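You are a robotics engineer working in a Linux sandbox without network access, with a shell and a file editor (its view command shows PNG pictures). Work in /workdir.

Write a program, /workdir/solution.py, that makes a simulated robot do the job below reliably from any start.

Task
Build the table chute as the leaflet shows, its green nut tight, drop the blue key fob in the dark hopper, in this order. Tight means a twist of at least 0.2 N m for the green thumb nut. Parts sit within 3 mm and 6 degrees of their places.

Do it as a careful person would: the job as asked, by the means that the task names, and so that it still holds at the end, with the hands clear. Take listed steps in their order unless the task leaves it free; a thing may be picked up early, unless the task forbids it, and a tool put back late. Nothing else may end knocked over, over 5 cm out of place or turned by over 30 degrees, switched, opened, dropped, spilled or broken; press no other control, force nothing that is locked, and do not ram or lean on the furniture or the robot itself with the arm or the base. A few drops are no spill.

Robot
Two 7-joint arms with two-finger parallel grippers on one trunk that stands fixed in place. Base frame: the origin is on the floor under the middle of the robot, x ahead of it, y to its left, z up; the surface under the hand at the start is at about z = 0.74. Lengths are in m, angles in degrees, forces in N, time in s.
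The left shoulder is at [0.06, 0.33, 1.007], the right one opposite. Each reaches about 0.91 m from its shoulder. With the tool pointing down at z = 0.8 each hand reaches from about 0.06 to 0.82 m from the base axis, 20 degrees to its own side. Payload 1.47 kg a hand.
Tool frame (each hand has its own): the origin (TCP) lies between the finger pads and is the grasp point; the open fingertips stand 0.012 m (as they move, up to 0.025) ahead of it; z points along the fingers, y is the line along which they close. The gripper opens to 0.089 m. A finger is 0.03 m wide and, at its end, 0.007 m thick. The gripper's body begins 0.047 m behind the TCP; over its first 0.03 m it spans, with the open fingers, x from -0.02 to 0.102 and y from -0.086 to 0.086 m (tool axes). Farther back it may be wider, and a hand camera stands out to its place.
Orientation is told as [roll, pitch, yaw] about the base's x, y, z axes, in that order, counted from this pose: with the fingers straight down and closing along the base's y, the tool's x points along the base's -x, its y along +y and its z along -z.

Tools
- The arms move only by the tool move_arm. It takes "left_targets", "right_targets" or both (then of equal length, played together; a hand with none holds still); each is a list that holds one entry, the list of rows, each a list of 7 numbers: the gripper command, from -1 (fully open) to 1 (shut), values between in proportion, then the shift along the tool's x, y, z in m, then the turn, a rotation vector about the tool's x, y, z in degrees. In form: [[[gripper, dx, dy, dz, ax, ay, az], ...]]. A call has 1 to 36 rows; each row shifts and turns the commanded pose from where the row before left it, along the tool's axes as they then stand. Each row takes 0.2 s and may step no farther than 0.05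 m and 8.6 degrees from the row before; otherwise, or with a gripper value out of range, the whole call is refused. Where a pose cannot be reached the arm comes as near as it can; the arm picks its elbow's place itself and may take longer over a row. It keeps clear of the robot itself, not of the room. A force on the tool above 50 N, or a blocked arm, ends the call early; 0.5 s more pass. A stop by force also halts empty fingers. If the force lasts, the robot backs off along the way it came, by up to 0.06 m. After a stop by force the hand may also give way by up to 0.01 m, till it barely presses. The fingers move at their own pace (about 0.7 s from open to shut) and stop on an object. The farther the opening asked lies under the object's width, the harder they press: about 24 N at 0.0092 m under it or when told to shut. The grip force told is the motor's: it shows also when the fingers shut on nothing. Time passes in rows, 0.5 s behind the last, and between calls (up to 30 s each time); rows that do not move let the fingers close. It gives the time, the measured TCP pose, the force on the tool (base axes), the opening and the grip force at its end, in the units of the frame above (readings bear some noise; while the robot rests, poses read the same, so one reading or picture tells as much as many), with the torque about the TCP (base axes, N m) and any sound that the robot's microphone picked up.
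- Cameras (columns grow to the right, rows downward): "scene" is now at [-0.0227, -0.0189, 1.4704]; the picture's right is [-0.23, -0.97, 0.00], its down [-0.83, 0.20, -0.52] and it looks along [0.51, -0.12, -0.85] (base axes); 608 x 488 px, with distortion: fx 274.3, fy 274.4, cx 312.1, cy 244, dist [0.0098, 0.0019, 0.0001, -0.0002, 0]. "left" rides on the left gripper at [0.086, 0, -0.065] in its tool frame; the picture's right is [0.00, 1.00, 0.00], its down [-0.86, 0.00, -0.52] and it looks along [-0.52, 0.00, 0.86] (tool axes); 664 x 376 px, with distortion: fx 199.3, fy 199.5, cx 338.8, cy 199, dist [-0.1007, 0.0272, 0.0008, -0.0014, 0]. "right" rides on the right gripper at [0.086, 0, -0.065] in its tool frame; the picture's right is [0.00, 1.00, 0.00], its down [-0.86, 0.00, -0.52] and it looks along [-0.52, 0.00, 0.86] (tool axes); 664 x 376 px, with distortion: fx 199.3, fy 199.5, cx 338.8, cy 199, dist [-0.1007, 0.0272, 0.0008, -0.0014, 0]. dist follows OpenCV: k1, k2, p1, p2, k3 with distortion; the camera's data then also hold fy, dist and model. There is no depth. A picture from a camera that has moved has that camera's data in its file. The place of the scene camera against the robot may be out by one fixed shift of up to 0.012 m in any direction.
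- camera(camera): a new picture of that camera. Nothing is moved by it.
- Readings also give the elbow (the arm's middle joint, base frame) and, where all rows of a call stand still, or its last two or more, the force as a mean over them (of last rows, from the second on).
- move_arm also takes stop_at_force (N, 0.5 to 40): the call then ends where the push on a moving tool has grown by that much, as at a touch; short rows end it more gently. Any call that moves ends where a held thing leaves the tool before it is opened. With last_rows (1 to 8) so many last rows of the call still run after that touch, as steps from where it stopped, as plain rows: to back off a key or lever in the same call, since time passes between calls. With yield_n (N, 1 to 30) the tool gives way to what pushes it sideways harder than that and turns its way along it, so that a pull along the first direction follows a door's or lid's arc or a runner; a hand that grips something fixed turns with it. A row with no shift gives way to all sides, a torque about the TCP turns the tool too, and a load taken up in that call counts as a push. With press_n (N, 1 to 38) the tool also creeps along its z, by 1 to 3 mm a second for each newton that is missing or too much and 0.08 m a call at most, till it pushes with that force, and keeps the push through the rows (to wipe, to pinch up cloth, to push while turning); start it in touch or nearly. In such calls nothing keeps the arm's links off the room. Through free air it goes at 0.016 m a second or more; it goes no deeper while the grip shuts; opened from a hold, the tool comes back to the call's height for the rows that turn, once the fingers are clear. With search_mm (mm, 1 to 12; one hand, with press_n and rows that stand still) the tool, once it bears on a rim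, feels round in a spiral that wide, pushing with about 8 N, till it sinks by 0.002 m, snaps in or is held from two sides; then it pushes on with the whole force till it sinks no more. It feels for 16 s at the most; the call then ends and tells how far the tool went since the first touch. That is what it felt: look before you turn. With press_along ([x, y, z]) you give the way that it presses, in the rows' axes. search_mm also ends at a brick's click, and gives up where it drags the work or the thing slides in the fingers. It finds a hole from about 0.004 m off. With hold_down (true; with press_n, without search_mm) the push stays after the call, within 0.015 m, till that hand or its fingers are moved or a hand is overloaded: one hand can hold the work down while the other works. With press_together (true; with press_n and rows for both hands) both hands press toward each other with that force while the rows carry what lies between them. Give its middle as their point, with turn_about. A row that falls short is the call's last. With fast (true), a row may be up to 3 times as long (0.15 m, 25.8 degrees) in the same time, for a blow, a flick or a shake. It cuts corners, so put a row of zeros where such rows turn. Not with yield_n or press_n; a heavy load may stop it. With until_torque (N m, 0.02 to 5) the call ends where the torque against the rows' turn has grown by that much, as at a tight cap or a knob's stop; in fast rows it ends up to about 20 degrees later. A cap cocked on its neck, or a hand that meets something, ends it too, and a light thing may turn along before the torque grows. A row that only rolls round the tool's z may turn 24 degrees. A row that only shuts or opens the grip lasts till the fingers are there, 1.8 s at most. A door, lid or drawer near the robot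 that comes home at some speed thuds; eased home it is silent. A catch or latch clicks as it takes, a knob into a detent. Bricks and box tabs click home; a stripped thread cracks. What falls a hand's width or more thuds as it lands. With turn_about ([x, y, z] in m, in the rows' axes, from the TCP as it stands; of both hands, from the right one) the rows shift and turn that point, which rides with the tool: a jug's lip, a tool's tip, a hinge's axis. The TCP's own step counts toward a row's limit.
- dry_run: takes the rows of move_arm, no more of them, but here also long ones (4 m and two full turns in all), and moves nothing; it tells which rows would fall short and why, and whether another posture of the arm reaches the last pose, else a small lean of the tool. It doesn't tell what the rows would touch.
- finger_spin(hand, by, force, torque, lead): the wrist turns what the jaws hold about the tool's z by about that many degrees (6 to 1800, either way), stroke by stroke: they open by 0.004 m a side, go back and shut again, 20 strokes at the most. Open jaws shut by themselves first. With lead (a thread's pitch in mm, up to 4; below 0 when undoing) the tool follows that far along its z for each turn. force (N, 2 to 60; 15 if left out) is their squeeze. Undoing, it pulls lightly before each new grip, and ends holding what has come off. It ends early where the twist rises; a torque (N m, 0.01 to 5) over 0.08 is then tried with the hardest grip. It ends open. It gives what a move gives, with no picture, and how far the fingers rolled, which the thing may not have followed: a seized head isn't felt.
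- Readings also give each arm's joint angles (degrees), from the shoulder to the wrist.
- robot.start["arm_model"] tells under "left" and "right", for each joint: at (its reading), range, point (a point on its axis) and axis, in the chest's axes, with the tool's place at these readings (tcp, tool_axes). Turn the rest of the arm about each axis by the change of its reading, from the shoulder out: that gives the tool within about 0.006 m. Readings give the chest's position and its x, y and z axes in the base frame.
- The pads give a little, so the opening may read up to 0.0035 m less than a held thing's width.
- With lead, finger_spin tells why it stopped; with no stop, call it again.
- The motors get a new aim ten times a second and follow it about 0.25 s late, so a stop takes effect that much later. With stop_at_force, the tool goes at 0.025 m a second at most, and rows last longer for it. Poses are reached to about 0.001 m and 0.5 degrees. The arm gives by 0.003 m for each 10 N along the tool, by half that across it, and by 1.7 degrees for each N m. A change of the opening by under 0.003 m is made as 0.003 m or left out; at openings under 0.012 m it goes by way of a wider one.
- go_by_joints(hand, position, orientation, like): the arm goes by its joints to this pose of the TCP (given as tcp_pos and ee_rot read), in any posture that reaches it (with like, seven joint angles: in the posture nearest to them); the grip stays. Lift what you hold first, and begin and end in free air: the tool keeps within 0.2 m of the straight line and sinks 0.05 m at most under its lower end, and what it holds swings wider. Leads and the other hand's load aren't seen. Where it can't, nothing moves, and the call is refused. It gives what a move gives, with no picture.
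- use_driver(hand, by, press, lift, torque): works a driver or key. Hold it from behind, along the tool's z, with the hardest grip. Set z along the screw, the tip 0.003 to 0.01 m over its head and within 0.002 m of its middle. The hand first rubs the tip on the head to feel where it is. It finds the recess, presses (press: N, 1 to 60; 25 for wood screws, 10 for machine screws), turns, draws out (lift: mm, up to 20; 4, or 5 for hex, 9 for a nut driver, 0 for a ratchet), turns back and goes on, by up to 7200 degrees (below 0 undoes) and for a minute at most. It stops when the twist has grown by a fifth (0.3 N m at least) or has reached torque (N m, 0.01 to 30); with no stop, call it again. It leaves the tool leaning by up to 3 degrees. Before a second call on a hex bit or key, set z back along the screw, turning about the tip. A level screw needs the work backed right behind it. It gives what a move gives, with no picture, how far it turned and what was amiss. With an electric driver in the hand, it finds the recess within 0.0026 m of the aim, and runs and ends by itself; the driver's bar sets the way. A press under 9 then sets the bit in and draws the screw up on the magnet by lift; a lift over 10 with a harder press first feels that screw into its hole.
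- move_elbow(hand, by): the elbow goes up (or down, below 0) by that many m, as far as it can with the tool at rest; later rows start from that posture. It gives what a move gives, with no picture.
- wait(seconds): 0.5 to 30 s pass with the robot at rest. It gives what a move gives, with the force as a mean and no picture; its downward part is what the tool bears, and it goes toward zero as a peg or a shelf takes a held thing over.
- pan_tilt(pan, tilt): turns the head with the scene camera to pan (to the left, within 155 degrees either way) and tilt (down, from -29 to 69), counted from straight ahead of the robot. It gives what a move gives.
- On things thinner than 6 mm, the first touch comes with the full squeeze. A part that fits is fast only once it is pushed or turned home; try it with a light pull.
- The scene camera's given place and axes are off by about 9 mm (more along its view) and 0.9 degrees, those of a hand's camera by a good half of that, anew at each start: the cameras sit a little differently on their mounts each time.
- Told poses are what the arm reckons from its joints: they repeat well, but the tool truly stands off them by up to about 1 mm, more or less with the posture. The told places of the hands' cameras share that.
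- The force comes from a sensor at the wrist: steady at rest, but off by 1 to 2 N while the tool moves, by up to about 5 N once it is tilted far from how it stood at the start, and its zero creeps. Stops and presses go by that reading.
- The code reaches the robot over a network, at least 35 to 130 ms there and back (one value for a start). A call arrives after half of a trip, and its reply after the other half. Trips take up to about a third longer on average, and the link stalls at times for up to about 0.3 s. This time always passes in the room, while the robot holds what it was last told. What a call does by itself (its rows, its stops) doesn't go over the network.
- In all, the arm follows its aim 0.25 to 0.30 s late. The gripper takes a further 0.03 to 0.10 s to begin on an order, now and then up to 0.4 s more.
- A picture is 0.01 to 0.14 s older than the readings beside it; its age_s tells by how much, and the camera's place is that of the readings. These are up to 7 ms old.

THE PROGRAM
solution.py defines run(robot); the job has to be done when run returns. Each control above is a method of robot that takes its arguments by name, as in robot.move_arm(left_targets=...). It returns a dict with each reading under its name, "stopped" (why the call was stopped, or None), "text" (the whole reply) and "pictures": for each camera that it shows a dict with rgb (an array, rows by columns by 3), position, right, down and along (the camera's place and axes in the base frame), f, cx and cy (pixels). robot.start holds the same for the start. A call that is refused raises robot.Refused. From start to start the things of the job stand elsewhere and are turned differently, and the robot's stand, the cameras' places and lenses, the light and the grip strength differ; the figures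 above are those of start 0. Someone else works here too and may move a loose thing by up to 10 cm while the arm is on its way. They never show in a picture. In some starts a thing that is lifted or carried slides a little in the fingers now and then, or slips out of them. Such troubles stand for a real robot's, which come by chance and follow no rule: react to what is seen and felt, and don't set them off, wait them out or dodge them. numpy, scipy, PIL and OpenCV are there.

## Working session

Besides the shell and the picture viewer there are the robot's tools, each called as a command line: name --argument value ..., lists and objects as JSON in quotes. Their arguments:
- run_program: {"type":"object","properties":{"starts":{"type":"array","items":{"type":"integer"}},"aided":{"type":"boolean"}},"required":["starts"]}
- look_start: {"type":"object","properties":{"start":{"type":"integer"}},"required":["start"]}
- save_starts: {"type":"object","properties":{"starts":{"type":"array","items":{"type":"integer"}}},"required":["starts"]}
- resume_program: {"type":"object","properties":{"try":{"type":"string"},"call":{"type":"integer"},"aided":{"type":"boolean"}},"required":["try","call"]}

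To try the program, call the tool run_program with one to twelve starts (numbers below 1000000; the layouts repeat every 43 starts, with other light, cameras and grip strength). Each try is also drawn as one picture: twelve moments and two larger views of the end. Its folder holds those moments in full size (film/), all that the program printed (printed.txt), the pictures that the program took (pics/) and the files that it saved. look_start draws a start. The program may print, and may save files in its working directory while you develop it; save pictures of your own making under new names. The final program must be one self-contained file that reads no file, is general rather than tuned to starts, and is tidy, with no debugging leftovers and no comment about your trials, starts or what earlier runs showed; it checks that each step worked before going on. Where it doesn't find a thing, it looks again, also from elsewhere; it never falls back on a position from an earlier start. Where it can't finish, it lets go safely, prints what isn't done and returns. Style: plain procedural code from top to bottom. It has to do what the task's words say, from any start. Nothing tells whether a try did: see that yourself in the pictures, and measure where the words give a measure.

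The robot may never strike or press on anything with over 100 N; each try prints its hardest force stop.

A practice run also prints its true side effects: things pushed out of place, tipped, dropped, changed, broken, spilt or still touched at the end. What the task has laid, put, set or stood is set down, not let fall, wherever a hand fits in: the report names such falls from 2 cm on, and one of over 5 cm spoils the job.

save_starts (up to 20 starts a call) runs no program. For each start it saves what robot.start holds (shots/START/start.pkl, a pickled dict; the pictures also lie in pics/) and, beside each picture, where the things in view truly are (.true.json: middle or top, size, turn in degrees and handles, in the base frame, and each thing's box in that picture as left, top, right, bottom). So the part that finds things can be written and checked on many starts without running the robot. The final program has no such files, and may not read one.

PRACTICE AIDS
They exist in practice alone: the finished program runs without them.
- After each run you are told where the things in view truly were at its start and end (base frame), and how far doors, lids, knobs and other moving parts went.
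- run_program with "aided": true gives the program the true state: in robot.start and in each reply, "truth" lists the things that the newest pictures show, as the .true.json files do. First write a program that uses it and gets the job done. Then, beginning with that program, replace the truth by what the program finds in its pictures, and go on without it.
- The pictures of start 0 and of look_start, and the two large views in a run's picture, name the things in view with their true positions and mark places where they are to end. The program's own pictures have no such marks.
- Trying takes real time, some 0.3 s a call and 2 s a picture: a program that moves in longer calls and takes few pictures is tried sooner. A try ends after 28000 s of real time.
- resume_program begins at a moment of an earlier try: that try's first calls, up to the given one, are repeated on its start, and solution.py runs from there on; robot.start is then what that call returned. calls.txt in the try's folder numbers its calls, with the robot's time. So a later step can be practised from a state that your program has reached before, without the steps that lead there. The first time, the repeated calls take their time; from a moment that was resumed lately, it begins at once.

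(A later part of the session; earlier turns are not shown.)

```bash
cd /workdir; cat src/d_models.py src/e_vision.py
```

```text
# ---------------------------------------------------------------- the kit and the hand (sizes in mm)

SOCKET_Y = {"short pillar": 95.0, "medium pillar": 162.0, "tall pillar": 229.0}
PILLAR_HEIGHT = {"short pillar": 66.0, "medium pillar": 102.0, "tall pillar": 145.0}
PILLAR_UNDER = {"low section": "short pillar", "medium section": "medium pillar", "high section": "tall pillar"}
PLATE_TOP, BOARD_TOP = 8.0, 6.0
MAST_X, MAST_Y, MAST_TOP, TENON_TOP, STUD_TOP = 81.7, 227.8, 222.0, 234.3, 244.4
SIGN_SLOT, GUARD_SLOT = (-47.8, 162.0), (0.0, -88.1)
HOPPER_HOLE, HOPPER_ARM, HOPPER_RIM = 81.7, 14.0, 44.0
NUT_HEIGHT = 13.0
RACKED = {"print board": {"fob": -74.8, "sign": 67.8}, "pillar board": {"tall pillar": -60.0, "medium pillar": 0.0}}


def pocket(x, y, inner, outer, z0, z1):
    return walls(x, y, [(z, *inner, *outer) for z in (z0, z1)])


def bar(x, y, z0, z1):
    """A 20 mm profile and the lips of its four grooves."""
    lips = [[(x + 9.9 * a - side * b, y + 9.9 * b + side * a, z) for z in (z0, z1)] + [(a, b, 0)]
            for a, b in ((1, 0), (0, 1), (-1, 0), (0, -1)) for side in (2.3, -2.3)]
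    return [box(x - 9.9, x + 9.9, y - 9.9, y + 9.9, z0, z1)], lips


def plate_model():
    pieces, lips = bar(MAST_X, MAST_Y, PLATE_TOP, MAST_TOP)
    pieces += [upright(cut_corners(-79.8, 79.8, -98, 263.7, 3), 0, PLATE_TOP), box(79.8, 103.6, 200.7, 255.5, 0, PLATE_TOP),
               upright(cut_corners(MAST_X - 6.8, MAST_X + 6.8, MAST_Y - 6.8, MAST_Y + 6.8, 0.1), MAST_TOP, TENON_TOP),
               upright(circle(2.8, 8, MAST_X, MAST_Y), TENON_TOP, STUD_TOP)]
    for y in SOCKET_Y.values():
        pieces += pocket(0, y, (10.6, 10.6), (13.4, 13.4), PLATE_TOP, 25)
    pieces += pocket(*SIGN_SLOT, (3, 30.7), (5.6, 33.3), PLATE_TOP, 17.5)
    pieces += pocket(*GUARD_SLOT, (20.6, 3.8), (23.2, 7), PLATE_TOP, 25)
    return solid(pieces, 4.0, lips)


def section_model(back, wall_top, floor):
    """A slide section; x runs downhill."""
    profile = [(back, 0), (32.4, 0)] + wall_top
    pieces = [sideways(profile, 25, 27.8), sideways(profile, -27.8, -25),
              sideways([(-32.4, 0), (32.4, 0), (32.4, 8), (-32.4, floor)], -25, 25)]
    if back < -32.4:
        pieces.append(box(back, -32.4, -25, 25, 0, wall_top[-1][1]))
    return solid(pieces, 2.5)


def hopper_model():
    near, far = HOPPER_HOLE - 7.5, HOPPER_HOLE + 7.5
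    throat = (14.3, 24, 24, 27.7, 27.7)
    pieces = walls(0, 0, [(0, *throat[1:]), throat]) + walls(0, 0, [throat, (HOPPER_RIM, 37.8, 37.8, 41.4, 41.4)])
    pieces += [box(-16, 16, 27.7, near, 0, HOPPER_ARM), box(-16, 16, far, 97.6, 0, HOPPER_ARM),
               box(-16, -7.5, near, far, 0, HOPPER_ARM), box(7.5, 16, near, far, 0, HOPPER_ARM)]
    return solid(pieces, 2.5)


def guard_model():
    """The guard stands on its tab, and its head leans toward +y."""
    levels = [(0, 20.1, 0), (35.3, 20.1, 0), (54.2, 29, 0), (84.4, 29, 13.7), (90.4, 23, 16.4)]
    rings = [[(side * half, y + skin, z) for side in (1, -1) for skin in (-2.8, 2.8)] for z, half, y in levels]
    return solid([np.array(sum(rings[a:b], []), float) for a, b in ((0, 2), (1, 3), (2, 5))])


def dish_body():
    inner, outer = circle(68, 16), circle(76, 16)
    return solid([upright(outer, 0, 3)] + [upright([inner[k - 1], inner[k], outer[k - 1], outer[k]], 3, 49.5)
                                           for k in range(16)], 6.0)


def kit_models():
    lip = upright(circle(67.7, 48), 49, 49)
    stations = (32.4, 16.2, 0, -16.2, -32.4)
    bow = [(10.4 + 22 * np.cos(a), 60.8 + 22 * np.sin(a)) for a in np.linspace(0, np.pi / 2, 6)]
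    pillar_board = [upright(cut_corners(-90, 90, -29.7, 29.7, 3), 0, BOARD_TOP)]
    for x in (-60, 0, 60):
        pillar_board += pocket(x, 0, (11.6, 11.6), (14.2, 14.2), BOARD_TOP, 22.2)
    print_board = [upright(cut_corners(-109.7, 109.7, -36, 36, 3), 0, BOARD_TOP)]
    print_board += pocket(-74.8, 0, (23.7, 4.1), (26.3, 6.6), BOARD_TOP, 11.5)
    print_board += pocket(-5, 0, (21.3, 6), (24.2, 8.7), BOARD_TOP, 21.7)
    print_board += pocket(67.8, 0, (31.1, 4), (33.6, 6.2), BOARD_TOP, 14)
    models = {
        "plate": plate_model(), "hopper": hopper_model(), "guard": guard_model(),
        "low section": section_model(-32.4, list(zip(stations, (36.4, 47.9, 57.1, 64, 68.2))), 40.3),
        "medium section": section_model(-32.4, list(zip(stations, (36.6, 49.9, 61, 69.6, 75.2))), 47.3),
        "high section": section_model(-35.6, bow + [(-35.6, 82.8)], 50.5),
        "nut": solid([upright(circle(13.6, 24), 0, NUT_HEIGHT)], 1.2),
        "sign": solid([box(-30, 30, -2.4, 2.4, 0, 33.5)]),
        "fob": solid([sideways(cut_corners(-22.3, 22.3, 0, 18.6, 2.5), -2.8, 2.8)], 1.2),
        "pillar board": solid(pillar_board, 3.0), "print board": solid(print_board, 3.0),
        "dish": solid([upright(circle(71.5, 48), 48.4, 49)], 4.8, [(lip[k], lip[k + 1], UP) for k in range(48)]),
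        "leaflet": solid([sideways([(-96, 0), (96, 0), (49, 276)], -210, 210)], 6.0)}
    for name, height in PILLAR_HEIGHT.items():
        pieces, lips = bar(0, 0, 0, height)
        models[name] = solid(pieces, 2.5, lips)
    for board, pieces in (("pillar board", pillar_board), ("print board", print_board)):
        models["full " + board] = solid(pieces + [models[name]["corners"] / MM + (x, 0, BOARD_TOP)
                                                  for name, x in RACKED[board].items()], 3.0)
    return models


def knuckle(width, lead=0):
    """Where a finger's main joint, or a point so many degrees on along its arc, stands at an opening (y, z in mm)."""
    angle = np.arcsin((width / 2 - 9) / 55) + np.radians(lead)
    return 35 + 55 * np.sin(angle), 55 * np.cos(angle) - 90.9


def fingertip(width):
    """How far the fingertips stand ahead of the TCP (mm)."""
    return knuckle(width)[1] + 61


def slab(outline, half):
    return np.array([(x, y, z) for x in (-half, half) for y, z in outline], float)


def hand_model(width, fingers_only=False):
    """The gripper with its camera and wrist at an opening (mm), in the tool frame."""
    key = (round(width), fingers_only)
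    if key not in HAND_MODELS:
        (y, z), (outer_y, outer_z), pad = knuckle(key[0]), knuckle(key[0], 28), key[0] / 2
        finger = [box(-15.5, 15.5, pad, pad + 7, z + 18, z + 61), box(-8, 8, pad + 3, pad + 13.5, z + 14, z + 52),
                  slab([(pad + 3, z + 21), (pad + 13.5, z + 21), (y + 7, z + 2), (outer_y + 2, outer_z + 1), (42, -97)], 9),
                  slab([(y - 10, z + 19), (y - 22, z + 17), (14, -72), (27, -80), (y + 2, z)], 15.5)]
        body = np.vstack([upright(cut_corners(-20, 28, -49, 49, 8), -47, -55),
                          upright(cut_corners(-28, 31, -53, 53, 12), -75, -90),
                          upright(cut_corners(-39, 39, -48, 48, 22), -135, -150)])
        rest = [body, box(-55, -25, -16, 16, -118, -80), box(-10, 10, -55, 55, -177, -135), upright(circle(44, 8), -150, -290),
                sideways([(30, -123), (36, -131), (100, -85), (94, -77)], -7, 7),
                sideways([(96, -61), (76, -73), (90, -98), (109, -86)], -16, 16)]
        HAND_MODELS[key] = solid(finger + [piece * (1, -1, 1) for piece in finger] + ([] if fingers_only else rest), 7.0)
    return HAND_MODELS[key]


def open_pads():
    """The outlines of the open fingers' pads that a hand's own camera sees against the room."""
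    outline = [(-15.6, -30), (15.6, -30), (15.6, 9.1), (13.6, 11.1), (-13.6, 11.1), (-15.6, 9.1)]
    model = solid([sideways(outline, 45.1, 51.7), sideways(outline, -51.7, -45.1)], 0.8)
    x, _, z = model["points"].T / MM
    keep = z > np.where(x < 0, -17, 3)
    return {**model, **{key: model[key][keep] for key in ("points", "along", "left", "right")}, "sharp": z[keep] > np.inf}


def resting_on(name, down):
    """The pose in which a thing touches level ground with this direction of its own pointing down."""
    pose = pose_of(axes=Rotation.align_vectors([-UP], [down])[0].as_matrix())
    return raised(pose, -carry(pose, MODELS[name]["corners"])[:, 2].min())


def turned_over(name):
    """The half turn about a thing's middle that swaps its top and its foot."""
    middle = MODELS[name]["middle"]
    return shift(*middle) @ turn("y", 180) @ shift(*-middle)


def stances_of(name):
    """The ways in which a thing can rest on level ground, its usual one first."""
    foot, sides = (0, 0, -1), [(1, 0, 0), (-1, 0, 0), (0, 1, 0), (0, -1, 0)]
    downs = {"guard": [(0, 0.984, -0.178), (0, -1, 0)], "sign": [foot, (0, 1, 0)], "fob": [foot, (0, 1, 0)],
             "hopper": [foot, (0, 0, 1), (0.95, 0, -0.3), (-0.95, 0, -0.3)],
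             "nut": [foot, (1, 0, 0), (0, 0, 1)], **{pillar: [foot, (1, 0, 0)] for pillar in PILLAR_HEIGHT},
             **{section: [foot] + sides for section in PILLAR_UNDER}}.get(name, [])
    head_over_an_edge = shift(z=2.8 * MM) @ turn("x", -90)
    return ([resting_on(name, down) for down in downs] or [np.eye(4)]) + [head_over_an_edge] * (name == "guard")


def leanings_of(name):
    """Tilts that come near to each way in which a thing can lean; a thing's symmetry spares some."""
    if name in PILLAR_HEIGHT or name == "nut":
        return [resting_on(name, (np.cos(angle), 0, -np.sin(angle))) for angle in np.radians(range(8, 81, 9))]
    heights, angles = np.linspace(-0.99, 0.99, 90), np.arange(90) * np.pi * (3 - 5 ** 0.5)
    downs = np.c_[np.sqrt(1 - heights ** 2)[:, None] * np.c_[np.cos(angles), np.sin(angles)], heights]
    return [resting_on(name, down) for down in downs if name not in ("sign", "fob") or down[1] > 0 > down[2]]


HAND_MODELS = {}
MODELS, OPEN_PADS = kit_models(), open_pads()
BODIES = {**MODELS, "dish": dish_body()}
STANCES = {name: stances_of(name) for name in MODELS}
PLACES = {}         # the pose of each thing that has been found, in the base frame
BUILT = []          # the parts that are home
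MOUNTS = {}         # for each hand camera: its true pose in the frame that the robot tells for it


# ---------------------------------------------------------------- pictures

def make_view(hand, picture, tool, width):
    """A picture of a hand camera, with the hand's pose and opening (mm) when it was taken."""
    u, _, vt = np.linalg.svd(np.stack([picture["right"], picture["down"], picture["along"]], axis=1))
    image = cv2.GaussianBlur(np.asarray(picture["rgb"], np.float32), (0, 0), 0.7)
    view = {"hand": hand, "image": image, "told": pose_of(picture["position"], u @ vt), "tool": tool, "width": width,
            "lens": (picture["f"], picture.get("fy", picture["f"]), picture["cx"], picture["cy"]),
            "dist": np.array(picture.get("dist", np.zeros(5)), float), "maps": {}}
    view["clear"] = clear_of_hand(view)
    return view


def eye_of(view):
    return view["told"] @ MOUNTS[view["hand"]]


def project(view, points):
    """Pixels for points in the camera's frame; those behind it land far outside the picture."""
    fx, fy, cx, cy = view["lens"]
    k1, k2, p1, p2, _ = view["dist"]
    depth = np.maximum(points[..., 2], 1e-3)
    x, y = points[..., 0] / depth, points[..., 1] / depth
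    r2 = np.minimum(x * x + y * y, 6.0)
    scale = 1 + k1 * r2 + k2 * r2 * r2
    return np.stack([fx * (x * scale + 2 * p1 * x * y + p2 * (r2 + 2 * x * x)) + cx,
                     fy * (y * scale + p1 * (r2 + 2 * y * y) + 2 * p2 * x * y) + cy], axis=-1)


def pixels_of(view, points):
    return project(view, carry(inverse(eye_of(view)), points))


def look_up(table, pixels):
    """The values of a per-pixel table at these pixels; its border stands for all that lies outside."""
    column = np.clip(pixels[..., 0] + 0.5, 0, table.shape[1] - 1).astype(int)
    row = np.clip(pixels[..., 1] + 0.5, 0, table.shape[0] - 1).astype(int)
    return table[row, column]


def clear_of_hand(view):
    """1 where the picture shows neither its own rim nor its own hand, with room for an uncertain mount."""
    clear = np.zeros(view["image"].shape[:2], np.uint8)
    clear[5:-5, 5:-5] = 1
    hand = hand_model(view["width"])
    points = carry(inverse(eye_of(view)) @ view["tool"], hand["corners"])
    for piece in np.split(points, hand["cuts"])[:8]:
        outline = cv2.convexHull(project(view, piece[piece[:, 2] > 0.01]).astype(np.int32))
        cv2.fillConvexPoly(clear, outline, 0)
        cv2.polylines(clear, [outline], True, 0, 10)
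    clear[int(view["lens"][3] + 0.62 * view["lens"][1]):] = 0
    return clear


def edge_field(view, blur):
    """The picture's edges as a field of (cos, sin) of twice their direction, strong ones counting about 1."""
    if blur not in view["maps"]:
        dx, dy = (cv2.Sobel(view["image"], -1, *order, scale=1 / 8) for order in ((1, 0), (0, 1)))
        field = np.dstack([np.mean(dx * dx - dy * dy, axis=2), np.mean(2 * dx * dy, axis=2)])
        power = np.linalg.norm(field, axis=2, keepdims=True)
        field /= np.sqrt(power) * (np.sqrt(power) + 8) + 8
        view["maps"][blur] = cv2.GaussianBlur(field * view["clear"][..., None], (0, 0), blur)
    return view["maps"][blur]


def colour_map(view, colour):
    """How much each pixel has the named colour (0 to 1), judged against the table's own colour."""
    if "table" not in view["maps"]:
        around = carry(PLACES["plate"], np.mgrid[-0.18:0.2:0.01, -0.4:0.65:0.01, 0:1].reshape(3, -1).T)
        pixels = pixels_of(view, around)
        samples = look_up(view["image"], pixels)[look_up(view["clear"], pixels) > 0]
        samples = samples if len(samples) > 50 else view["image"].reshape(-1, 3)
        light = samples.sum(axis=1)
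        table = np.median(samples[light >= np.median(light)], axis=0)
        red, green, blue = np.moveaxis(np.log((view["image"] + 8) / (table + 8)), 2, 0)
        bright, tint = (red + green + blue) / 3, blue - red
        marks = {"dark": np.minimum((-0.85 - bright) / 0.25, np.minimum(tint - 0.04, 0.55 - tint) / 0.08),
                 "grey": np.minimum((bright + 1.1) / 0.2, np.minimum(tint - 0.14, 0.6 - tint) / 0.08),
                 "orange": (red - green - 0.3) / 0.15,
                 "green": np.minimum(green - red - 0.35, green - blue + 0.1) / 0.15,
                 "blue": np.minimum(tint - 0.7, blue - green - 0.3) / 0.15,
                 "table": np.minimum((0.13 - np.abs(tint) - np.abs(green - red)) / 0.05, (bright + 1.0) / 0.2)}
        view["maps"].update({name: np.clip(mark + 0.5, 0, 1) for name, mark in marks.items()})
    return view["maps"][colour]


# ---------------------------------------------------------------- fitting models to edges

def visible_edges(view, model, pose, blockers=(), in_hand=False):
    """Edge samples in view: their indices, pixels, normals in the picture, and which are outlines."""
    eye = eye_of(view)
    to_camera = inverse(eye) @ pose
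    index, outline = edges_seen(model, inverse(to_camera)[:3, 3])
    points = carry(to_camera, model["points"][index])
    pixels = project(view, points)
    if in_hand:
        height, width = view["clear"].shape
        keep = (np.abs(pixels - (width / 2, height / 2)) < (width / 2 - 5, height / 2 - 5)).all(axis=1)
    else:
        keep = look_up(view["clear"], pixels) > 0
    keep &= points[:, 2] > 0.02
    for other, other_pose in blockers:
        to_other = inverse(other_pose)
        lens, targets = carry(to_other, eye[:3, 3]), carry(to_other @ eye, points)
        sight, offset = unit(targets - lens), other["middle"] - lens
        test = keep & (offset @ offset - (sight @ offset) ** 2 < other["radius"] ** 2)
        if test.any():
            keep[test] = ~hidden_by(other, lens, targets[test])
    index, points, pixels = index[keep], points[keep], pixels[keep]
    along = unit(project(view, points + 1e-4 * model["along"][index] @ to_camera[:3, :3].T) - pixels)
    return index, pixels, along[:, ::-1] * (-1, 1), outline[keep]


def find_edges(view, pixels, normals, outline, reach):
    """For each sample, how far along its normal the picture's edge lies, and a weight (0: none there).

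    A sample looks no farther than half way to the model's next edge, and inner edges that lie too
    close to another to be told apart are left out; these get the weight -1.
    """
    along = normals[:, ::-1] * (1, -1)
    across = normals @ pixels.T - np.sum(normals * pixels, axis=1, keepdims=True)
    beside = along @ pixels.T - np.sum(along * pixels, axis=1, keepdims=True)
    parallel = (np.abs(beside) < 2) & (np.abs(normals @ normals.T) > 0.9)
    before = np.where(parallel & (across < -0.35), across, -99).max(axis=1)
    behind = np.where(parallel & (across > 0.35), across, 99).min(axis=1)
    steps = np.arange(-reach - 1.5, reach + 1.6, 0.5)
    profile = 0
    for side in (-1, 0, 1):
        spots = ((pixels + side * along)[:, None] + steps[:, None] * normals[:, None]).astype(np.float32)
        profile = profile + cv2.remap(view["image"], spots[..., 0], spots[..., 1], cv2.INTER_CUBIC,
                                      borderMode=cv2.BORDER_REPLICATE) / 3
    slope = np.sqrt(np.mean((profile[:, 2:] - profile[:, :-2]) ** 2, axis=2))
    steps, here = steps[2:-2], slope[:, 1:-1]
    peak = (here >= slope[:, :-2]) & (here > slope[:, 2:]) & (here > 2.0)
    peak &= steps > np.where(outline & (before > -2.5), -99, before / 2)[:, None]
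    peak &= steps < np.where(outline & (behind < 2.5), 99, behind / 2)[:, None]
    merit = np.where(peak, np.sqrt(here) * np.exp(-0.5 * (steps / (0.6 * reach)) ** 2), 0)
    rows, best = np.arange(len(pixels)), merit.argmax(axis=1)
    a, b, c = slope[rows, best], slope[rows, best + 1], slope[rows, best + 2]
    offsets = steps[best] + 0.25 * (a - c) / np.minimum(a - 2 * b + c, -1e-6)
    weights = np.where(merit.max(axis=1) > 0, b / (b + 8), 0)
    return np.where(weights > 0, offsets, 0), np.where(outline | (np.minimum(-before, behind) > 2.2), weights, -1)


def edge_equations(view, model, pose, reach, blockers=(), in_hand=False):
    """Offsets (pixels), weights, and how the offsets answer to a step of the thing and of the camera."""
    index, pixels, normals, outline = visible_edges(view, model, pose, blockers, in_hand)
    if len(index) < 4:
        return np.zeros(0), np.zeros(0), np.zeros((0, 6)), np.zeros((0, 6))
    offsets, weights = find_edges(view, pixels, normals, outline, reach)
    eye = eye_of(view)
    points = carry(inverse(eye) @ pose, model["points"][index])
    pull = np.stack([np.sum((project(view, points + 1e-5 * axis) - pixels) * normals, axis=1) / 1e-5
                     for axis in np.eye(3)], axis=1)
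    base_pull, lever = pull @ eye[:3, :3].T, (model["points"][index] - model["middle"]) @ pose[:3, :3].T
    keep = weights >= 0
    return (offsets[keep], weights[keep], np.c_[base_pull, np.cross(lever, base_pull)][keep],
            -np.c_[pull, np.cross(points, pull)][keep])


def nudged(model, pose, step):
    """The pose after a step in base axes, turning about the thing's middle."""
    middle = carry(pose, model["middle"])
    return shift(*middle) @ from_step(step) @ shift(*-middle) @ pose


def robust_step(offsets, weights, slopes, stiffness, drift, reach):
    """The least-squares step that discounts stray edges; stiffness pulls the drift so far back to zero."""
    step = np.zeros(slopes.shape[1])
    for scale in (1.0, 0.5, 0.35, 0.35):
        trust = weights / (1 + ((offsets - slopes @ step) / (scale * reach)) ** 2) ** 2
        step = np.linalg.solve(slopes.T @ (slopes * trust[:, None]) + stiffness,
                               slopes.T @ (trust * offsets) - stiffness @ drift)
    return step


def stiffness_of(millimetres, degrees, axes=np.eye(3), lever=np.zeros(3)):
    """The prior of a fit, from the play along and about three axes at a point that far from the thing's middle."""
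    frame = np.kron(np.eye(2), axes.T)
    frame[:3, 3:] = axes.T @ np.cross(np.eye(3), lever).T
    return frame.T @ np.diag(1 / np.r_[np.array(millimetres) * MM, np.radians(degrees)] ** 2) @ frame


STANDING = stiffness_of((20, 20, 0.01), (0.005, 0.005, 20))
ROUND = stiffness_of((20, 20, 0.01), (0.005, 0.005, 0.005))
LOOSE = stiffness_of((20, 20, 8), (8, 8, 20))


def blockers_for(*names):
    return [(MODELS[name], pose) for name, pose in PLACES.items() if name not in names and name != "dish"]


def fit(model, pose, views, stiffness, blockers=(), reaches=(4, 3, 2, 2), in_hand=False):
    """The pose nearby that lays the model's edges on those in the views."""
    drift = np.zeros(6)
    for reach in reaches:
        parts = [edge_equations(view, model, pose, reach, blockers, in_hand) for view in views]
        offsets, weights, slopes = (np.concatenate([part[k] for part in parts]) for k in range(3))
        step = robust_step(offsets, weights, slopes, stiffness, drift, reach)
        pose, drift = nudged(model, pose, step), drift + step
    return pose


def support(model, pose, views, blockers=(), in_hand=False):
    """How well the views bear the pose out (0 to 1); few edge samples count for little."""
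    parts = [edge_equations(view, model, pose, 2, blockers, in_hand) for view in views]
    offsets, weights = (np.concatenate([part[k] for part in parts]) for k in range(2))
    agreed = np.minimum(weights / 0.5, 1) * np.exp(-0.5 * (offsets / 0.8) ** 2)
    return agreed.sum() / max(len(agreed), 80)


def sweep(model, poses, views, span, stride, blockers=(), blur=1.5, samples=110):
    """Slides each pose over a square of the table; gives (score, pose) of each one's best place, best first."""
    shifts = np.mgrid[-span:span + 1e-6:stride, -span:span + 1e-6:stride, 0:1].reshape(3, -1).T
    found = []
    for pose in poses:
        total, count = np.zeros(len(shifts)), 20
        for view in views:
            index, _, normals, _ = visible_edges(view, model, pose, blockers)
            some = slice(None, None, len(index) // samples + 1)
            index, normals = index[some], normals[some]
            to_camera = inverse(eye_of(view))
            points = carry(to_camera @ pose, model["points"][index]) + (shifts @ to_camera[:3, :3].T)[:, None]
            field = look_up(edge_field(view, blur), project(view, points.astype(np.float32)))
            total += field[..., 0] @ (normals[:, 0] ** 2 - normals[:, 1] ** 2) + field[..., 1] @ (2 * normals.prod(axis=1))
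            count += len(index)
        best = np.argmax(total)
        found.append((total[best] / count, shift(*shifts[best]) @ pose))
    return sorted(found, key=lambda entry: -entry[0])
```

```bash
cd /workdir; cat src/f_motion.py src/g_find.py
```

```text
# ---------------------------------------------------------------- moving a hand

OPEN = 89.0
SIDE = {"left": 1, "right": -1}
GIVE = 0.65 * MM                # how far a press drives the aim past the tool, for each newton
ARMS, GRIPS, READING = {}, {}, {}
AIMS = {}                       # the commanded pose of each tool; rows count from there
BUSY = {"hand": "right"}        # the hand that works; the other one is parked
HELD = {}                       # the name of what the busy hand holds, and its hold on it


def note(reply):
    READING.update(reply)
    return reply


def tool_of(hand):
    spin = Rotation.from_euler("xyz", READING[hand + "_ee_rot"], degrees=True)
    return pose_of(READING[hand + "_tcp_pos"], spin.as_matrix() @ FINGERS_DOWN)


def joints_of(hand):
    return np.array(READING[hand + "_joint angles"], float)


def width_of(hand):
    return READING[hand + "_grip_width"] / MM


def force_of(hand):
    return np.array(READING[hand + "_force"], float)


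def between(start, end, share):
    """The pose at this share of the straight way from start to end."""
    return start @ from_step(share * to_step(inverse(start) @ end))


def row(hand, step=np.zeros(6)):
    return [float(1 - 2 * GRIPS[hand] / OPEN), *map(float, step[:3]), *map(float, np.degrees(step[3:]))]


def send(robot, hand, rows, **guards):
    return note(robot.move_arm(**{hand + "_targets": [rows]}, **guards))


def glide(robot, hand, *targets, pace=0.045, **guards):
    """Moves the tool on straight lines through the targets; tells whether it got there unstopped."""
    poses = [AIMS[hand]]
    for target in targets:
        start = poses[-1]
        distance, angle = apart(start, target)
        count = int(max(distance / pace, angle / 8)) + 1
        poses += [between(start, target, (k + 1) / count) for k in range(count)]
    rows = [row(hand, to_step(inverse(a) @ b)) for a, b in zip(poses, poses[1:])] + [row(hand)] * bool(targets)
    free = all(not send(robot, hand, rows[first:first + 36], **guards)["stopped"] for first in range(0, len(rows), 36))
    distance, angle = apart(poses[-1], tool_of(hand))
    there = free and distance < 0.006 and angle < 4
    AIMS[hand] = poses[-1] if there else tool_of(hand)
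    return there


def swing(robot, hand, target, joints, splits=3):
    """Moves the arm by its joints, in shorter legs if the robot refuses the whole; tells whether it got there."""
    angles = Rotation.from_matrix(target[:3, :3] @ FINGERS_DOWN).as_euler("xyz", degrees=True)
    try:
        reply = note(robot.go_by_joints(hand=hand, position=target[:3, 3].tolist(), orientation=angles.tolist(),
                                        like=joints.tolist()))
    except robot.Refused:
        halfway = (joints_of(hand) + joints) / 2
        legs = ((arm_poses(ARMS[hand], halfway)[0][0], halfway), (target, joints))
        return splits > 0 and all(swing(robot, hand, *leg, splits - 1) for leg in legs)
    AIMS[hand] = tool_of(hand) if reply["stopped"] else target
    return not reply["stopped"]


def press_down(robot, hand, newtons, **guards):
    send(robot, hand, [row(hand)] * 5, press_n=newtons, press_along=(-tool_of(hand)[2, :3]).tolist(), **guards)
    AIMS[hand] = raised(tool_of(hand), -GIVE * np.clip(force_of(hand)[2], 0, newtons))


def set_grip(robot, hand, width):
    GRIPS[hand] = float(np.clip(width, 0, OPEN))
    send(robot, hand, [row(hand)])


def look(robot, hand):
    return make_view(hand, robot.camera(camera=hand)["pictures"][hand], tool_of(hand), width_of(hand))


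def fingers_down(x, y, z, yaw):
    return shift(x, y, z) @ turn("z", yaw) @ pose_of(axes=FINGERS_DOWN)


# ---------------------------------------------------------------- finding the things

TABLE_Z = 0.74
TABLE = (-0.26, 0.38, -0.50, 0.72)      # where things may lie, counted from the plate
SEEN, SURE, CERTAIN = 0.42, 0.55, 0.75  # the support from which on a thing counts as seen, and surely so from afar or close by
FLOORS = {"plate": PLATE_TOP, "pillar board": BOARD_TOP, "print board": BOARD_TOP, "dish": 3.0}
LEAN_DOUBT = {"guard": 0.02, "dish": 0.02, "sign": 0.15, "fob": 0.15}     # the support that a free tilt has to gain
COLOURS = {"full pillar board": "grey", "full print board": "grey", "guard": "orange", "nut": "green", "sign": "green",
           "fob": "blue", "hopper": "dark", "low section": "dark", "medium section": "dark", "high section": "dark"}


def calibrate(views, names, reaches, with_pads=True):
    """Fits the cameras' mounts and the places of some standing things to all the views together.

    The hands' own open fingers, which stand close to the lenses, tell a shifted camera from a turned one.
    """
    size = 12 + 6 * len(names)
    stiffness, drift = np.zeros((size, size)), np.zeros(size)
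    for k in range(0, size, 6):
        stiffness[k:k + 6, k:k + 6] = stiffness_of((6, 6, 6), (0.5, 0.5, 0.5)) if k < 12 else STANDING
    drift[:12] = np.concatenate([to_step(MOUNTS[hand]) for hand in HANDS])
    for reach in reaches:
        parts = []
        for view in views:
            found = [edge_equations(view, MODELS[name], PLACES[name], reach, blockers_for(name)) for name in names]
            if with_pads and view["width"] > OPEN - 0.6:
                found.append(edge_equations(view, OPEN_PADS, view["tool"], reach + 1, in_hand=True))
            for k, (offsets, weights, thing, camera) in enumerate(found):
                slopes, first = np.zeros((len(offsets), size + 6)), 6 * HANDS.index(view["hand"])
                slopes[:, first:first + 6], slopes[:, 12 + 6 * k:18 + 6 * k] = camera, thing
                parts.append((offsets, weights, slopes[:, :size]))
        step = robust_step(*(np.concatenate(column) for column in zip(*parts)), stiffness, drift, reach)
        drift += step
        for k, hand in enumerate(HANDS):
            MOUNTS[hand] = MOUNTS[hand] @ from_step(step[6 * k:6 * k + 6])
        for k, name in enumerate(names):
            PLACES[name] = nudged(MODELS[name], PLACES[name], step[12 + 6 * k:18 + 6 * k])


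def find_plate(views):
    tiles = [shift(x, y, TABLE_Z) @ turn("z", yaw) for x in np.arange(0.3, 0.8, 0.12)
             for y in np.arange(-0.6, 0.3, 0.12) for yaw in (-5, 0, 5)]
    model = MODELS["plate"]
    best = sweep(model, tiles, views, 0.06, 0.008, blur=2.0)[0][1]
    best = sweep(model, [best @ turn("z", yaw) for yaw in range(-4, 5, 2)], views, 0.012, 0.003, blur=2.0)[0][1]
    PLACES["plate"] = fit(model, best, views, STANDING, reaches=(6, 4, 3))


def unexplained(view, colour):
    """The view with all that the known things explain masked out, for a search by colour or (None) by edges."""
    clear = view["clear"].copy()
    for name, pose in PLACES.items():
        model = MODELS[name]
        if not colour:
            for x, y in visible_edges(view, model, pose)[1]:
                cv2.circle(clear, (int(x + 0.5), int(y + 0.5)), 2, 0, -1)
        for piece in np.split(model["corners"], model["cuts"]):
            if name != "dish" and (name not in FLOORS or colour == "grey" or piece[:, 2].min() > 0):
                piece = carry(inverse(eye_of(view)) @ pose, piece)
                rim = (piece + np.linspace(0, 1, 7)[:, None, None, None] * (piece[:, None] - piece)).reshape(-1, 3)
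                if np.sum(rim[:, 2] > 0.03) > 2:
                    cv2.fillConvexPoly(clear, cv2.convexHull(project(view, rim[rim[:, 2] > 0.03]).astype(np.int32)), 0)
    return clear


def table_grid(stride, near):
    """Points that cover the table, and which of them lie close enough to where a thing was."""
    grid = np.mgrid[TABLE[0]:TABLE[1]:stride, TABLE[2]:TABLE[3]:stride, 0:1]
    floor = carry(PLACES["plate"], grid.reshape(3, -1).T)
    wanted = np.full(len(floor), True) if near is None else np.linalg.norm(floor[:, :2] - near[:2], axis=1) < 0.15 + stride
    return floor, grid.shape[1:3], wanted


def coloured_spots(views, colour, size, height, near):
    """The likeliest places for a blob of this colour and size, as (x, y)."""
    floor, shape, wanted = table_grid(0.004, near)
    total, weight = np.zeros(len(floor)), 0.3
    for view in views:
        clear = unexplained(view, colour)
        nearness = np.minimum(1, (0.5 / np.linalg.norm(floor - eye_of(view)[:3, 3], axis=1)) ** 3)
        for share in (0.3, 0.7):
            pixels = pixels_of(view, floor + share * height * UP)
            counts = nearness * look_up(clear, pixels)
            total, weight = total + counts * look_up(colour_map(view, colour), pixels), weight + counts
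    votes = (total / weight).reshape(shape)
    votes = np.subtract(*(cv2.GaussianBlur(votes, (0, 0), share * size / 0.004) for share in (0.3, 0.7)))
    votes[[0, -1]], votes[:, [0, -1]] = 1, 1
    peaks = np.flatnonzero(((votes >= cv2.dilate(votes, np.ones((7, 7)))) & (votes > 0.02) & (votes < 1)).ravel() & wanted)
    peaks = peaks[np.argsort(-votes.ravel()[peaks])][:6]
    return floor[[peak for peak in peaks if votes.flat[peak] > 0.3 * votes.flat[peaks[0]]], :2]


def nearest_views(views, point, count=5):
    """The views that show a point from closest."""
    round_it = point + box(-1, 1, -1, 1, -1, 1) * 0.015
    showing = [view for view in views if look_up(view["clear"], pixels_of(view, round_it)).sum() > 1]
    return sorted(showing, key=lambda view: np.linalg.norm(eye_of(view)[:3, 3] - point))[:count]


def ground_under(spot):
    """The point under a spot on which a thing would rest: on the table, the plate, a board or in the dish."""
    heights = [TABLE_Z]
    for name, top in FLOORS.items():
        if name in PLACES:
            x, y, _ = carry(inverse(PLACES[name]), np.r_[spot[:2], TABLE_Z])
            if depth_in(BODIES[name], np.array([[x, y, MM]]))[0] < 0:
                heights.append(PLACES[name][2, 3] + top * MM)
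    return np.r_[spot[:2], max(heights)]


def set_at(name, pose, ground):
    """A pose on level ground, moved to bring the thing's middle over this point of the ground."""
    return shift(*(ground[:2] - middle_of(name, pose)[:2]), ground[2]) @ pose


def middle_of(name, pose=None):
    return carry(PLACES[name] if pose is None else pose, MODELS[name]["middle"])


def overlaps(model, pose, others, depth):
    return any(depth_in(other, carry(inverse(other_pose) @ pose, model["points"])).min() < -depth
               for other, other_pose in others)


def clearances(name, pose):
    """How high each edge sample of a thing lies over the table or over the low things under it."""
    points, heights = carry(pose, MODELS[name]["points"]), TABLE_Z + np.arange(1, 25) * MM
    columns = (points[:, None] * (1, 1, 0) + heights[:, None] * UP).reshape(-1, 3)
    inside = np.zeros(len(columns), bool)
    for other, place in PLACES.items():
        body, local = BODIES[other], carry(inverse(place), columns)
        close = (np.abs(local - body["middle"]) < body["half"]).all(axis=1) & (other != name)
        inside[close] |= depth_in(body, local[close]) < -0.9 * MM
    gaps = points[:, 2] - np.where(inside.reshape(len(points), -1), heights + MM, TABLE_Z).max(axis=1)
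    return np.maximum(gaps, np.percentile(gaps, 1.5))


def rested(name, pose):
    """The pose nearby in which a thing lies lowest on what is under it."""
    x, y, _ = (carry(pose, MODELS[name]["points"]) - middle_of(name, pose)).T
    step = linprog((1, 0, 0), -np.c_[np.ones(len(x)), y, -x], clearances(name, pose),
                   bounds=[(None, None), (-0.5, 0.5), (-0.5, 0.5)]).x
    return nudged(MODELS[name], pose, np.r_[0, 0, step, 0])


def colour_shares(name, pose, views, blockers=(), in_hand=False):
    """For each view that has the pose in sight, how much of it shows the thing's colour; [1] unless that is a bright one."""
    if COLOURS.get(name) not in ("green", "blue", "orange"):
        return [1.0]
    outlines = [(view, visible_edges(view, MODELS[name], pose, blockers, in_hand)[1]) for view in views]
    return [look_up(colour_map(view, COLOURS[name]), 0.7 * pixels + 0.3 * pixels.mean(axis=0)).mean()
            for view, pixels in outlines if len(pixels) > 5] or [0.0]


def doubt_about(name, pose, views):
    """What speaks against a pose besides its edges: that it is sunk in something, or lacks the thing's bright colour."""
    return min(2 * np.mean(clearances(name, pose) < -2.5 * MM), 0.2) + max(0.5 - max(colour_shares(name, pose, views)), 0)


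def settle(name, pose, views, reaches=(5, 3, 2, 2), may_lean=False):
    """Fits a thing at its present height and tilt, and propped up or freely if it may lean; gives (support, pose)."""
    model, blockers = MODELS[name], blockers_for(name)
    views = nearest_views(views, middle_of(name, pose))
    if not views:
        return 0.0, pose
    pose = fit(model, pose, views, ROUND if is_round(name, pose) else STANDING, blockers, reaches)
    options = [(0, pose)]
    if may_lean and clearances(name, pose).min() < -2 * MM:
        for _ in range(2):
            pose = fit(model, rested(name, pose), views, STANDING, blockers, reaches)
        options.append((0, pose))
    if may_lean or name in ("guard", "dish"):
        options.append((LEAN_DOUBT.get(name, 0.07), fit(model, pose, views, LOOSE, blockers, reaches[:2] + reaches)))
    return max(((support(model, pose, views, blockers) - doubt - (may_lean and doubt_about(name, pose, views)), pose)
                for doubt, pose in options), key=lambda entry: entry[0])


def is_round(name, pose):
    return name in ("nut", "dish") and abs(pose[2, 2]) > 0.99


def is_free(name, pose):
    return name == "dish" or not overlaps(MODELS[name], pose, blockers_for(name, "leaflet"), 0.005)


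def likely_spots(name, views, stance, near):
    """The points of the ground where the thing may be in this stance, by its colour or by its edges, likeliest first."""
    model = MODELS[name]
    size = np.ptp(carry(stance, model["corners"]), axis=0)
    if name in COLOURS:
        return [ground_under(spot) for spot in coloured_spots(views, COLOURS[name], size[:2].mean(), size[2], near)]
    turned = [turn("z", yaw) @ stance for yaw in range(0, 1 if name == "dish" else 90 if size[2] > size[0] else 180, 15)]
    floor, _, wanted = table_grid(0.08, near)
    bare = [dict(view, maps={1.2: edge_field(view, 1.2) * unexplained(view, None)[..., None]}) for view in views]
    tiles = [sweep(model, [set_at(name, pose, ground) for pose in turned], nearest_views(bare, ground),
                   0.04, 0.004, blur=1.2, samples=60)[0] for ground in map(ground_under, floor[wanted] + (0.04, 0.04, 0))]
    return [ground_under(middle_of(name, pose)) for _, pose in sorted(tiles, key=lambda entry: -entry[0])[:10]]


def sightings(name, views, stance, near):
    """Places where the thing may be in this stance, as (support, pose)."""
    model, coloured = MODELS[name], name in COLOURS
    size = np.ptp(carry(stance, model["corners"]), axis=0)
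    yaws = range(0, 360, 6 if size.max() > 0.17 else 10) if coloured else range(0, 90 if size[2] > size[0] else 180, 10)
    turned = [turn("z", yaw) @ stance for yaw in ([0] if is_round(name, stance) else yaws)]
    span, found = max(0.35 * size[:2].max(), 0.009) if coloured else 0.008, []
    for ground in likely_spots(name, views, stance, near):
        rough = sweep(model, [set_at(name, pose, ground) for pose in turned], nearest_views(views, ground),
                      span, max(span / 9, 0.002), blockers_for(name), 1.5 if coloured else 1.0)
        found += [(*settle(name, pose, views, may_lean=near is not None), pose) for _, pose in rough[:2]]
    found = [entry for entry in found if is_free(name, entry[1])]
    if found and coloured and name != "nut":
        pose = max(found, key=lambda entry: entry[0])[2]
        middle = pose[:3, 3] if name == "hopper" else middle_of(name, pose)
        found += [settle(name, shift(*middle) @ turn("z", yaw) @ shift(*-middle) @ pose, views, may_lean=near is not None)
                  for yaw in (90, 180, 270)]
    return [entry[:2] for entry in found]


def leaning_sightings(name, views, near):
    """Places where the thing may lean on something, as (support, pose)."""
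    model, found = MODELS[name], []
    turned = [turn("z", yaw) @ stance for stance in leanings_of(name) for yaw in range(0, 360, 15)]
    for ground in likely_spots(name, views, STANCES[name][1], near)[:2]:
        close, span = nearest_views(views, ground, 4), max(0.35 * model["radius"], 0.012)
        rough = sweep(model, [set_at(name, pose, ground) for pose in turned], close, span, span / 5, blur=2.0, samples=60)
        for _, pose in rough[:30 if close else 0]:
            pose = fit(model, pose, close, LOOSE, blockers_for(name), (7, 5, 4, 3, 2, 2))
            found.append((support(model, pose, close, blockers_for(name)) - 0.07 - doubt_about(name, pose, close), pose))
    return [entry for entry in found if is_free(name, entry[1])]


def right_way_up(pose, views):
    """The sign's pose, turned over if its white lettering lies in its lower half."""
    middle, balance = MODELS["sign"]["middle"], 0
    face = np.mgrid[-20:21:4, 0:1, -11:12].reshape(3, -1).T * MM
    for view in nearest_views(views, carry(pose, middle)):
        side = np.sign(carry(inverse(pose), eye_of(view)[:3, 3])[1]) * MODELS["sign"]["half"][1]
        balance += look_up(view["image"], pixels_of(view, carry(pose, middle + face + (0, side, 0))))[:, 0] @ face[:, 2]
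    return pose if balance > 0 else pose @ turned_over("sign")


def find(name, views, near=None, guesses=()):
    """Looks for a thing at the guessed poses, then in one stance after the other; notes its place if it is there.

    Near is given with close views of that place, and there the thing may also lean. The nut looks the same
    from both ends, so it keeps the end up that it had in the first guess.
    """
    PLACES.pop(name, None)
    rivals = [other for other in PILLAR_UNDER if name in PILLAR_UNDER and other != name and other not in PLACES]
    guessed = [settle(name, pose, views, may_lean=near is not None) for pose in guesses]
    best, place = max([(SEEN, None)] + guessed, key=lambda entry: entry[0])
    for k, stance in enumerate(STANCES[name] + [None] * (near is not None)):
        if best > (SURE if near is None else CERTAIN) and (name != "guard" or k == 0):
            break
        found = leaning_sightings(name, views, near) if stance is None else sightings(name, views, stance, near)
        for backing, pose in sorted(found, key=lambda entry: -entry[0]):
            if backing > best and all(settle(other, pose, views)[0] < backing for other in rivals):
                best, place = backing, pose
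    if place is None:
        return False
    if name in PILLAR_HEIGHT and abs(place[2, 2]) < 0.9:
        along = [settle(name, place @ shift(z=z * MM), views, may_lean=near is not None) for z in range(-24, 25, 6)]
        place = max([(best, place)] + along, key=lambda entry: entry[0])[1]
    if name == "nut" and place[:3, 2] @ (guesses[0][:3, 2] if guesses else UP) < 0:
        place = place @ turned_over(name)
    PLACES[name] = right_way_up(place, views) if name == "sign" and place[2, 2] < 0.9 else place
    return True


def follow(name, views, least=SEEN):
    """Fits a known thing anew; tells whether it is still about there."""
    backing, pose = settle(name, PLACES[name], views)
    if backing > least:
        PLACES[name] = pose
    return backing > least


def find_board(board, views):
    """Finds a board by its outline with its racks full."""
    known = {name: PLACES.pop(name) for name in (board, *RACKED[board]) if name in PLACES}
    found = find("full " + board, views)
    PLACES.update(known)
    if found:
        PLACES[board] = PLACES.pop("full " + board)
    return found


def find_leaflet(views):
    tiles = [PLACES["plate"] @ shift(0.3, y) @ turn("z", yaw) for y in (-0.16, 0, 0.16) for yaw in range(-21, 22, 3)]
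    best = sweep(MODELS["leaflet"], tiles, views, 0.08, 0.008, blur=2.0)[0][1]
    PLACES["leaflet"] = fit(MODELS["leaflet"], best, views, STANDING, reaches=(6, 4, 3, 2))


def find_the_rest(views):
    """Notes the places of the things that are still missing, and refines all places and the cameras' mounts."""
    for board, racked in RACKED.items():
        if board not in PLACES and find_board(board, views):
            for name, x in racked.items():
                backing, pose = settle(name, PLACES[board] @ shift(x * MM, 0, BOARD_TOP * MM), views, (2,))
                if backing > 0.35:
                    PLACES[name] = pose
    for name in ("guard", "nut", "hopper", "high section", "medium section", "low section", "dish", "sign", "fob",
                 "tall pillar", "medium pillar", "short pillar"):
        if name not in PLACES:
            find(name, views)
    calibrate(views, [name for name in PLACES if name not in ("dish", "guard", "leaflet")], (3, 2, 2))
    for name in {"dish", "guard"} & set(PLACES):
        follow(name, views)
```

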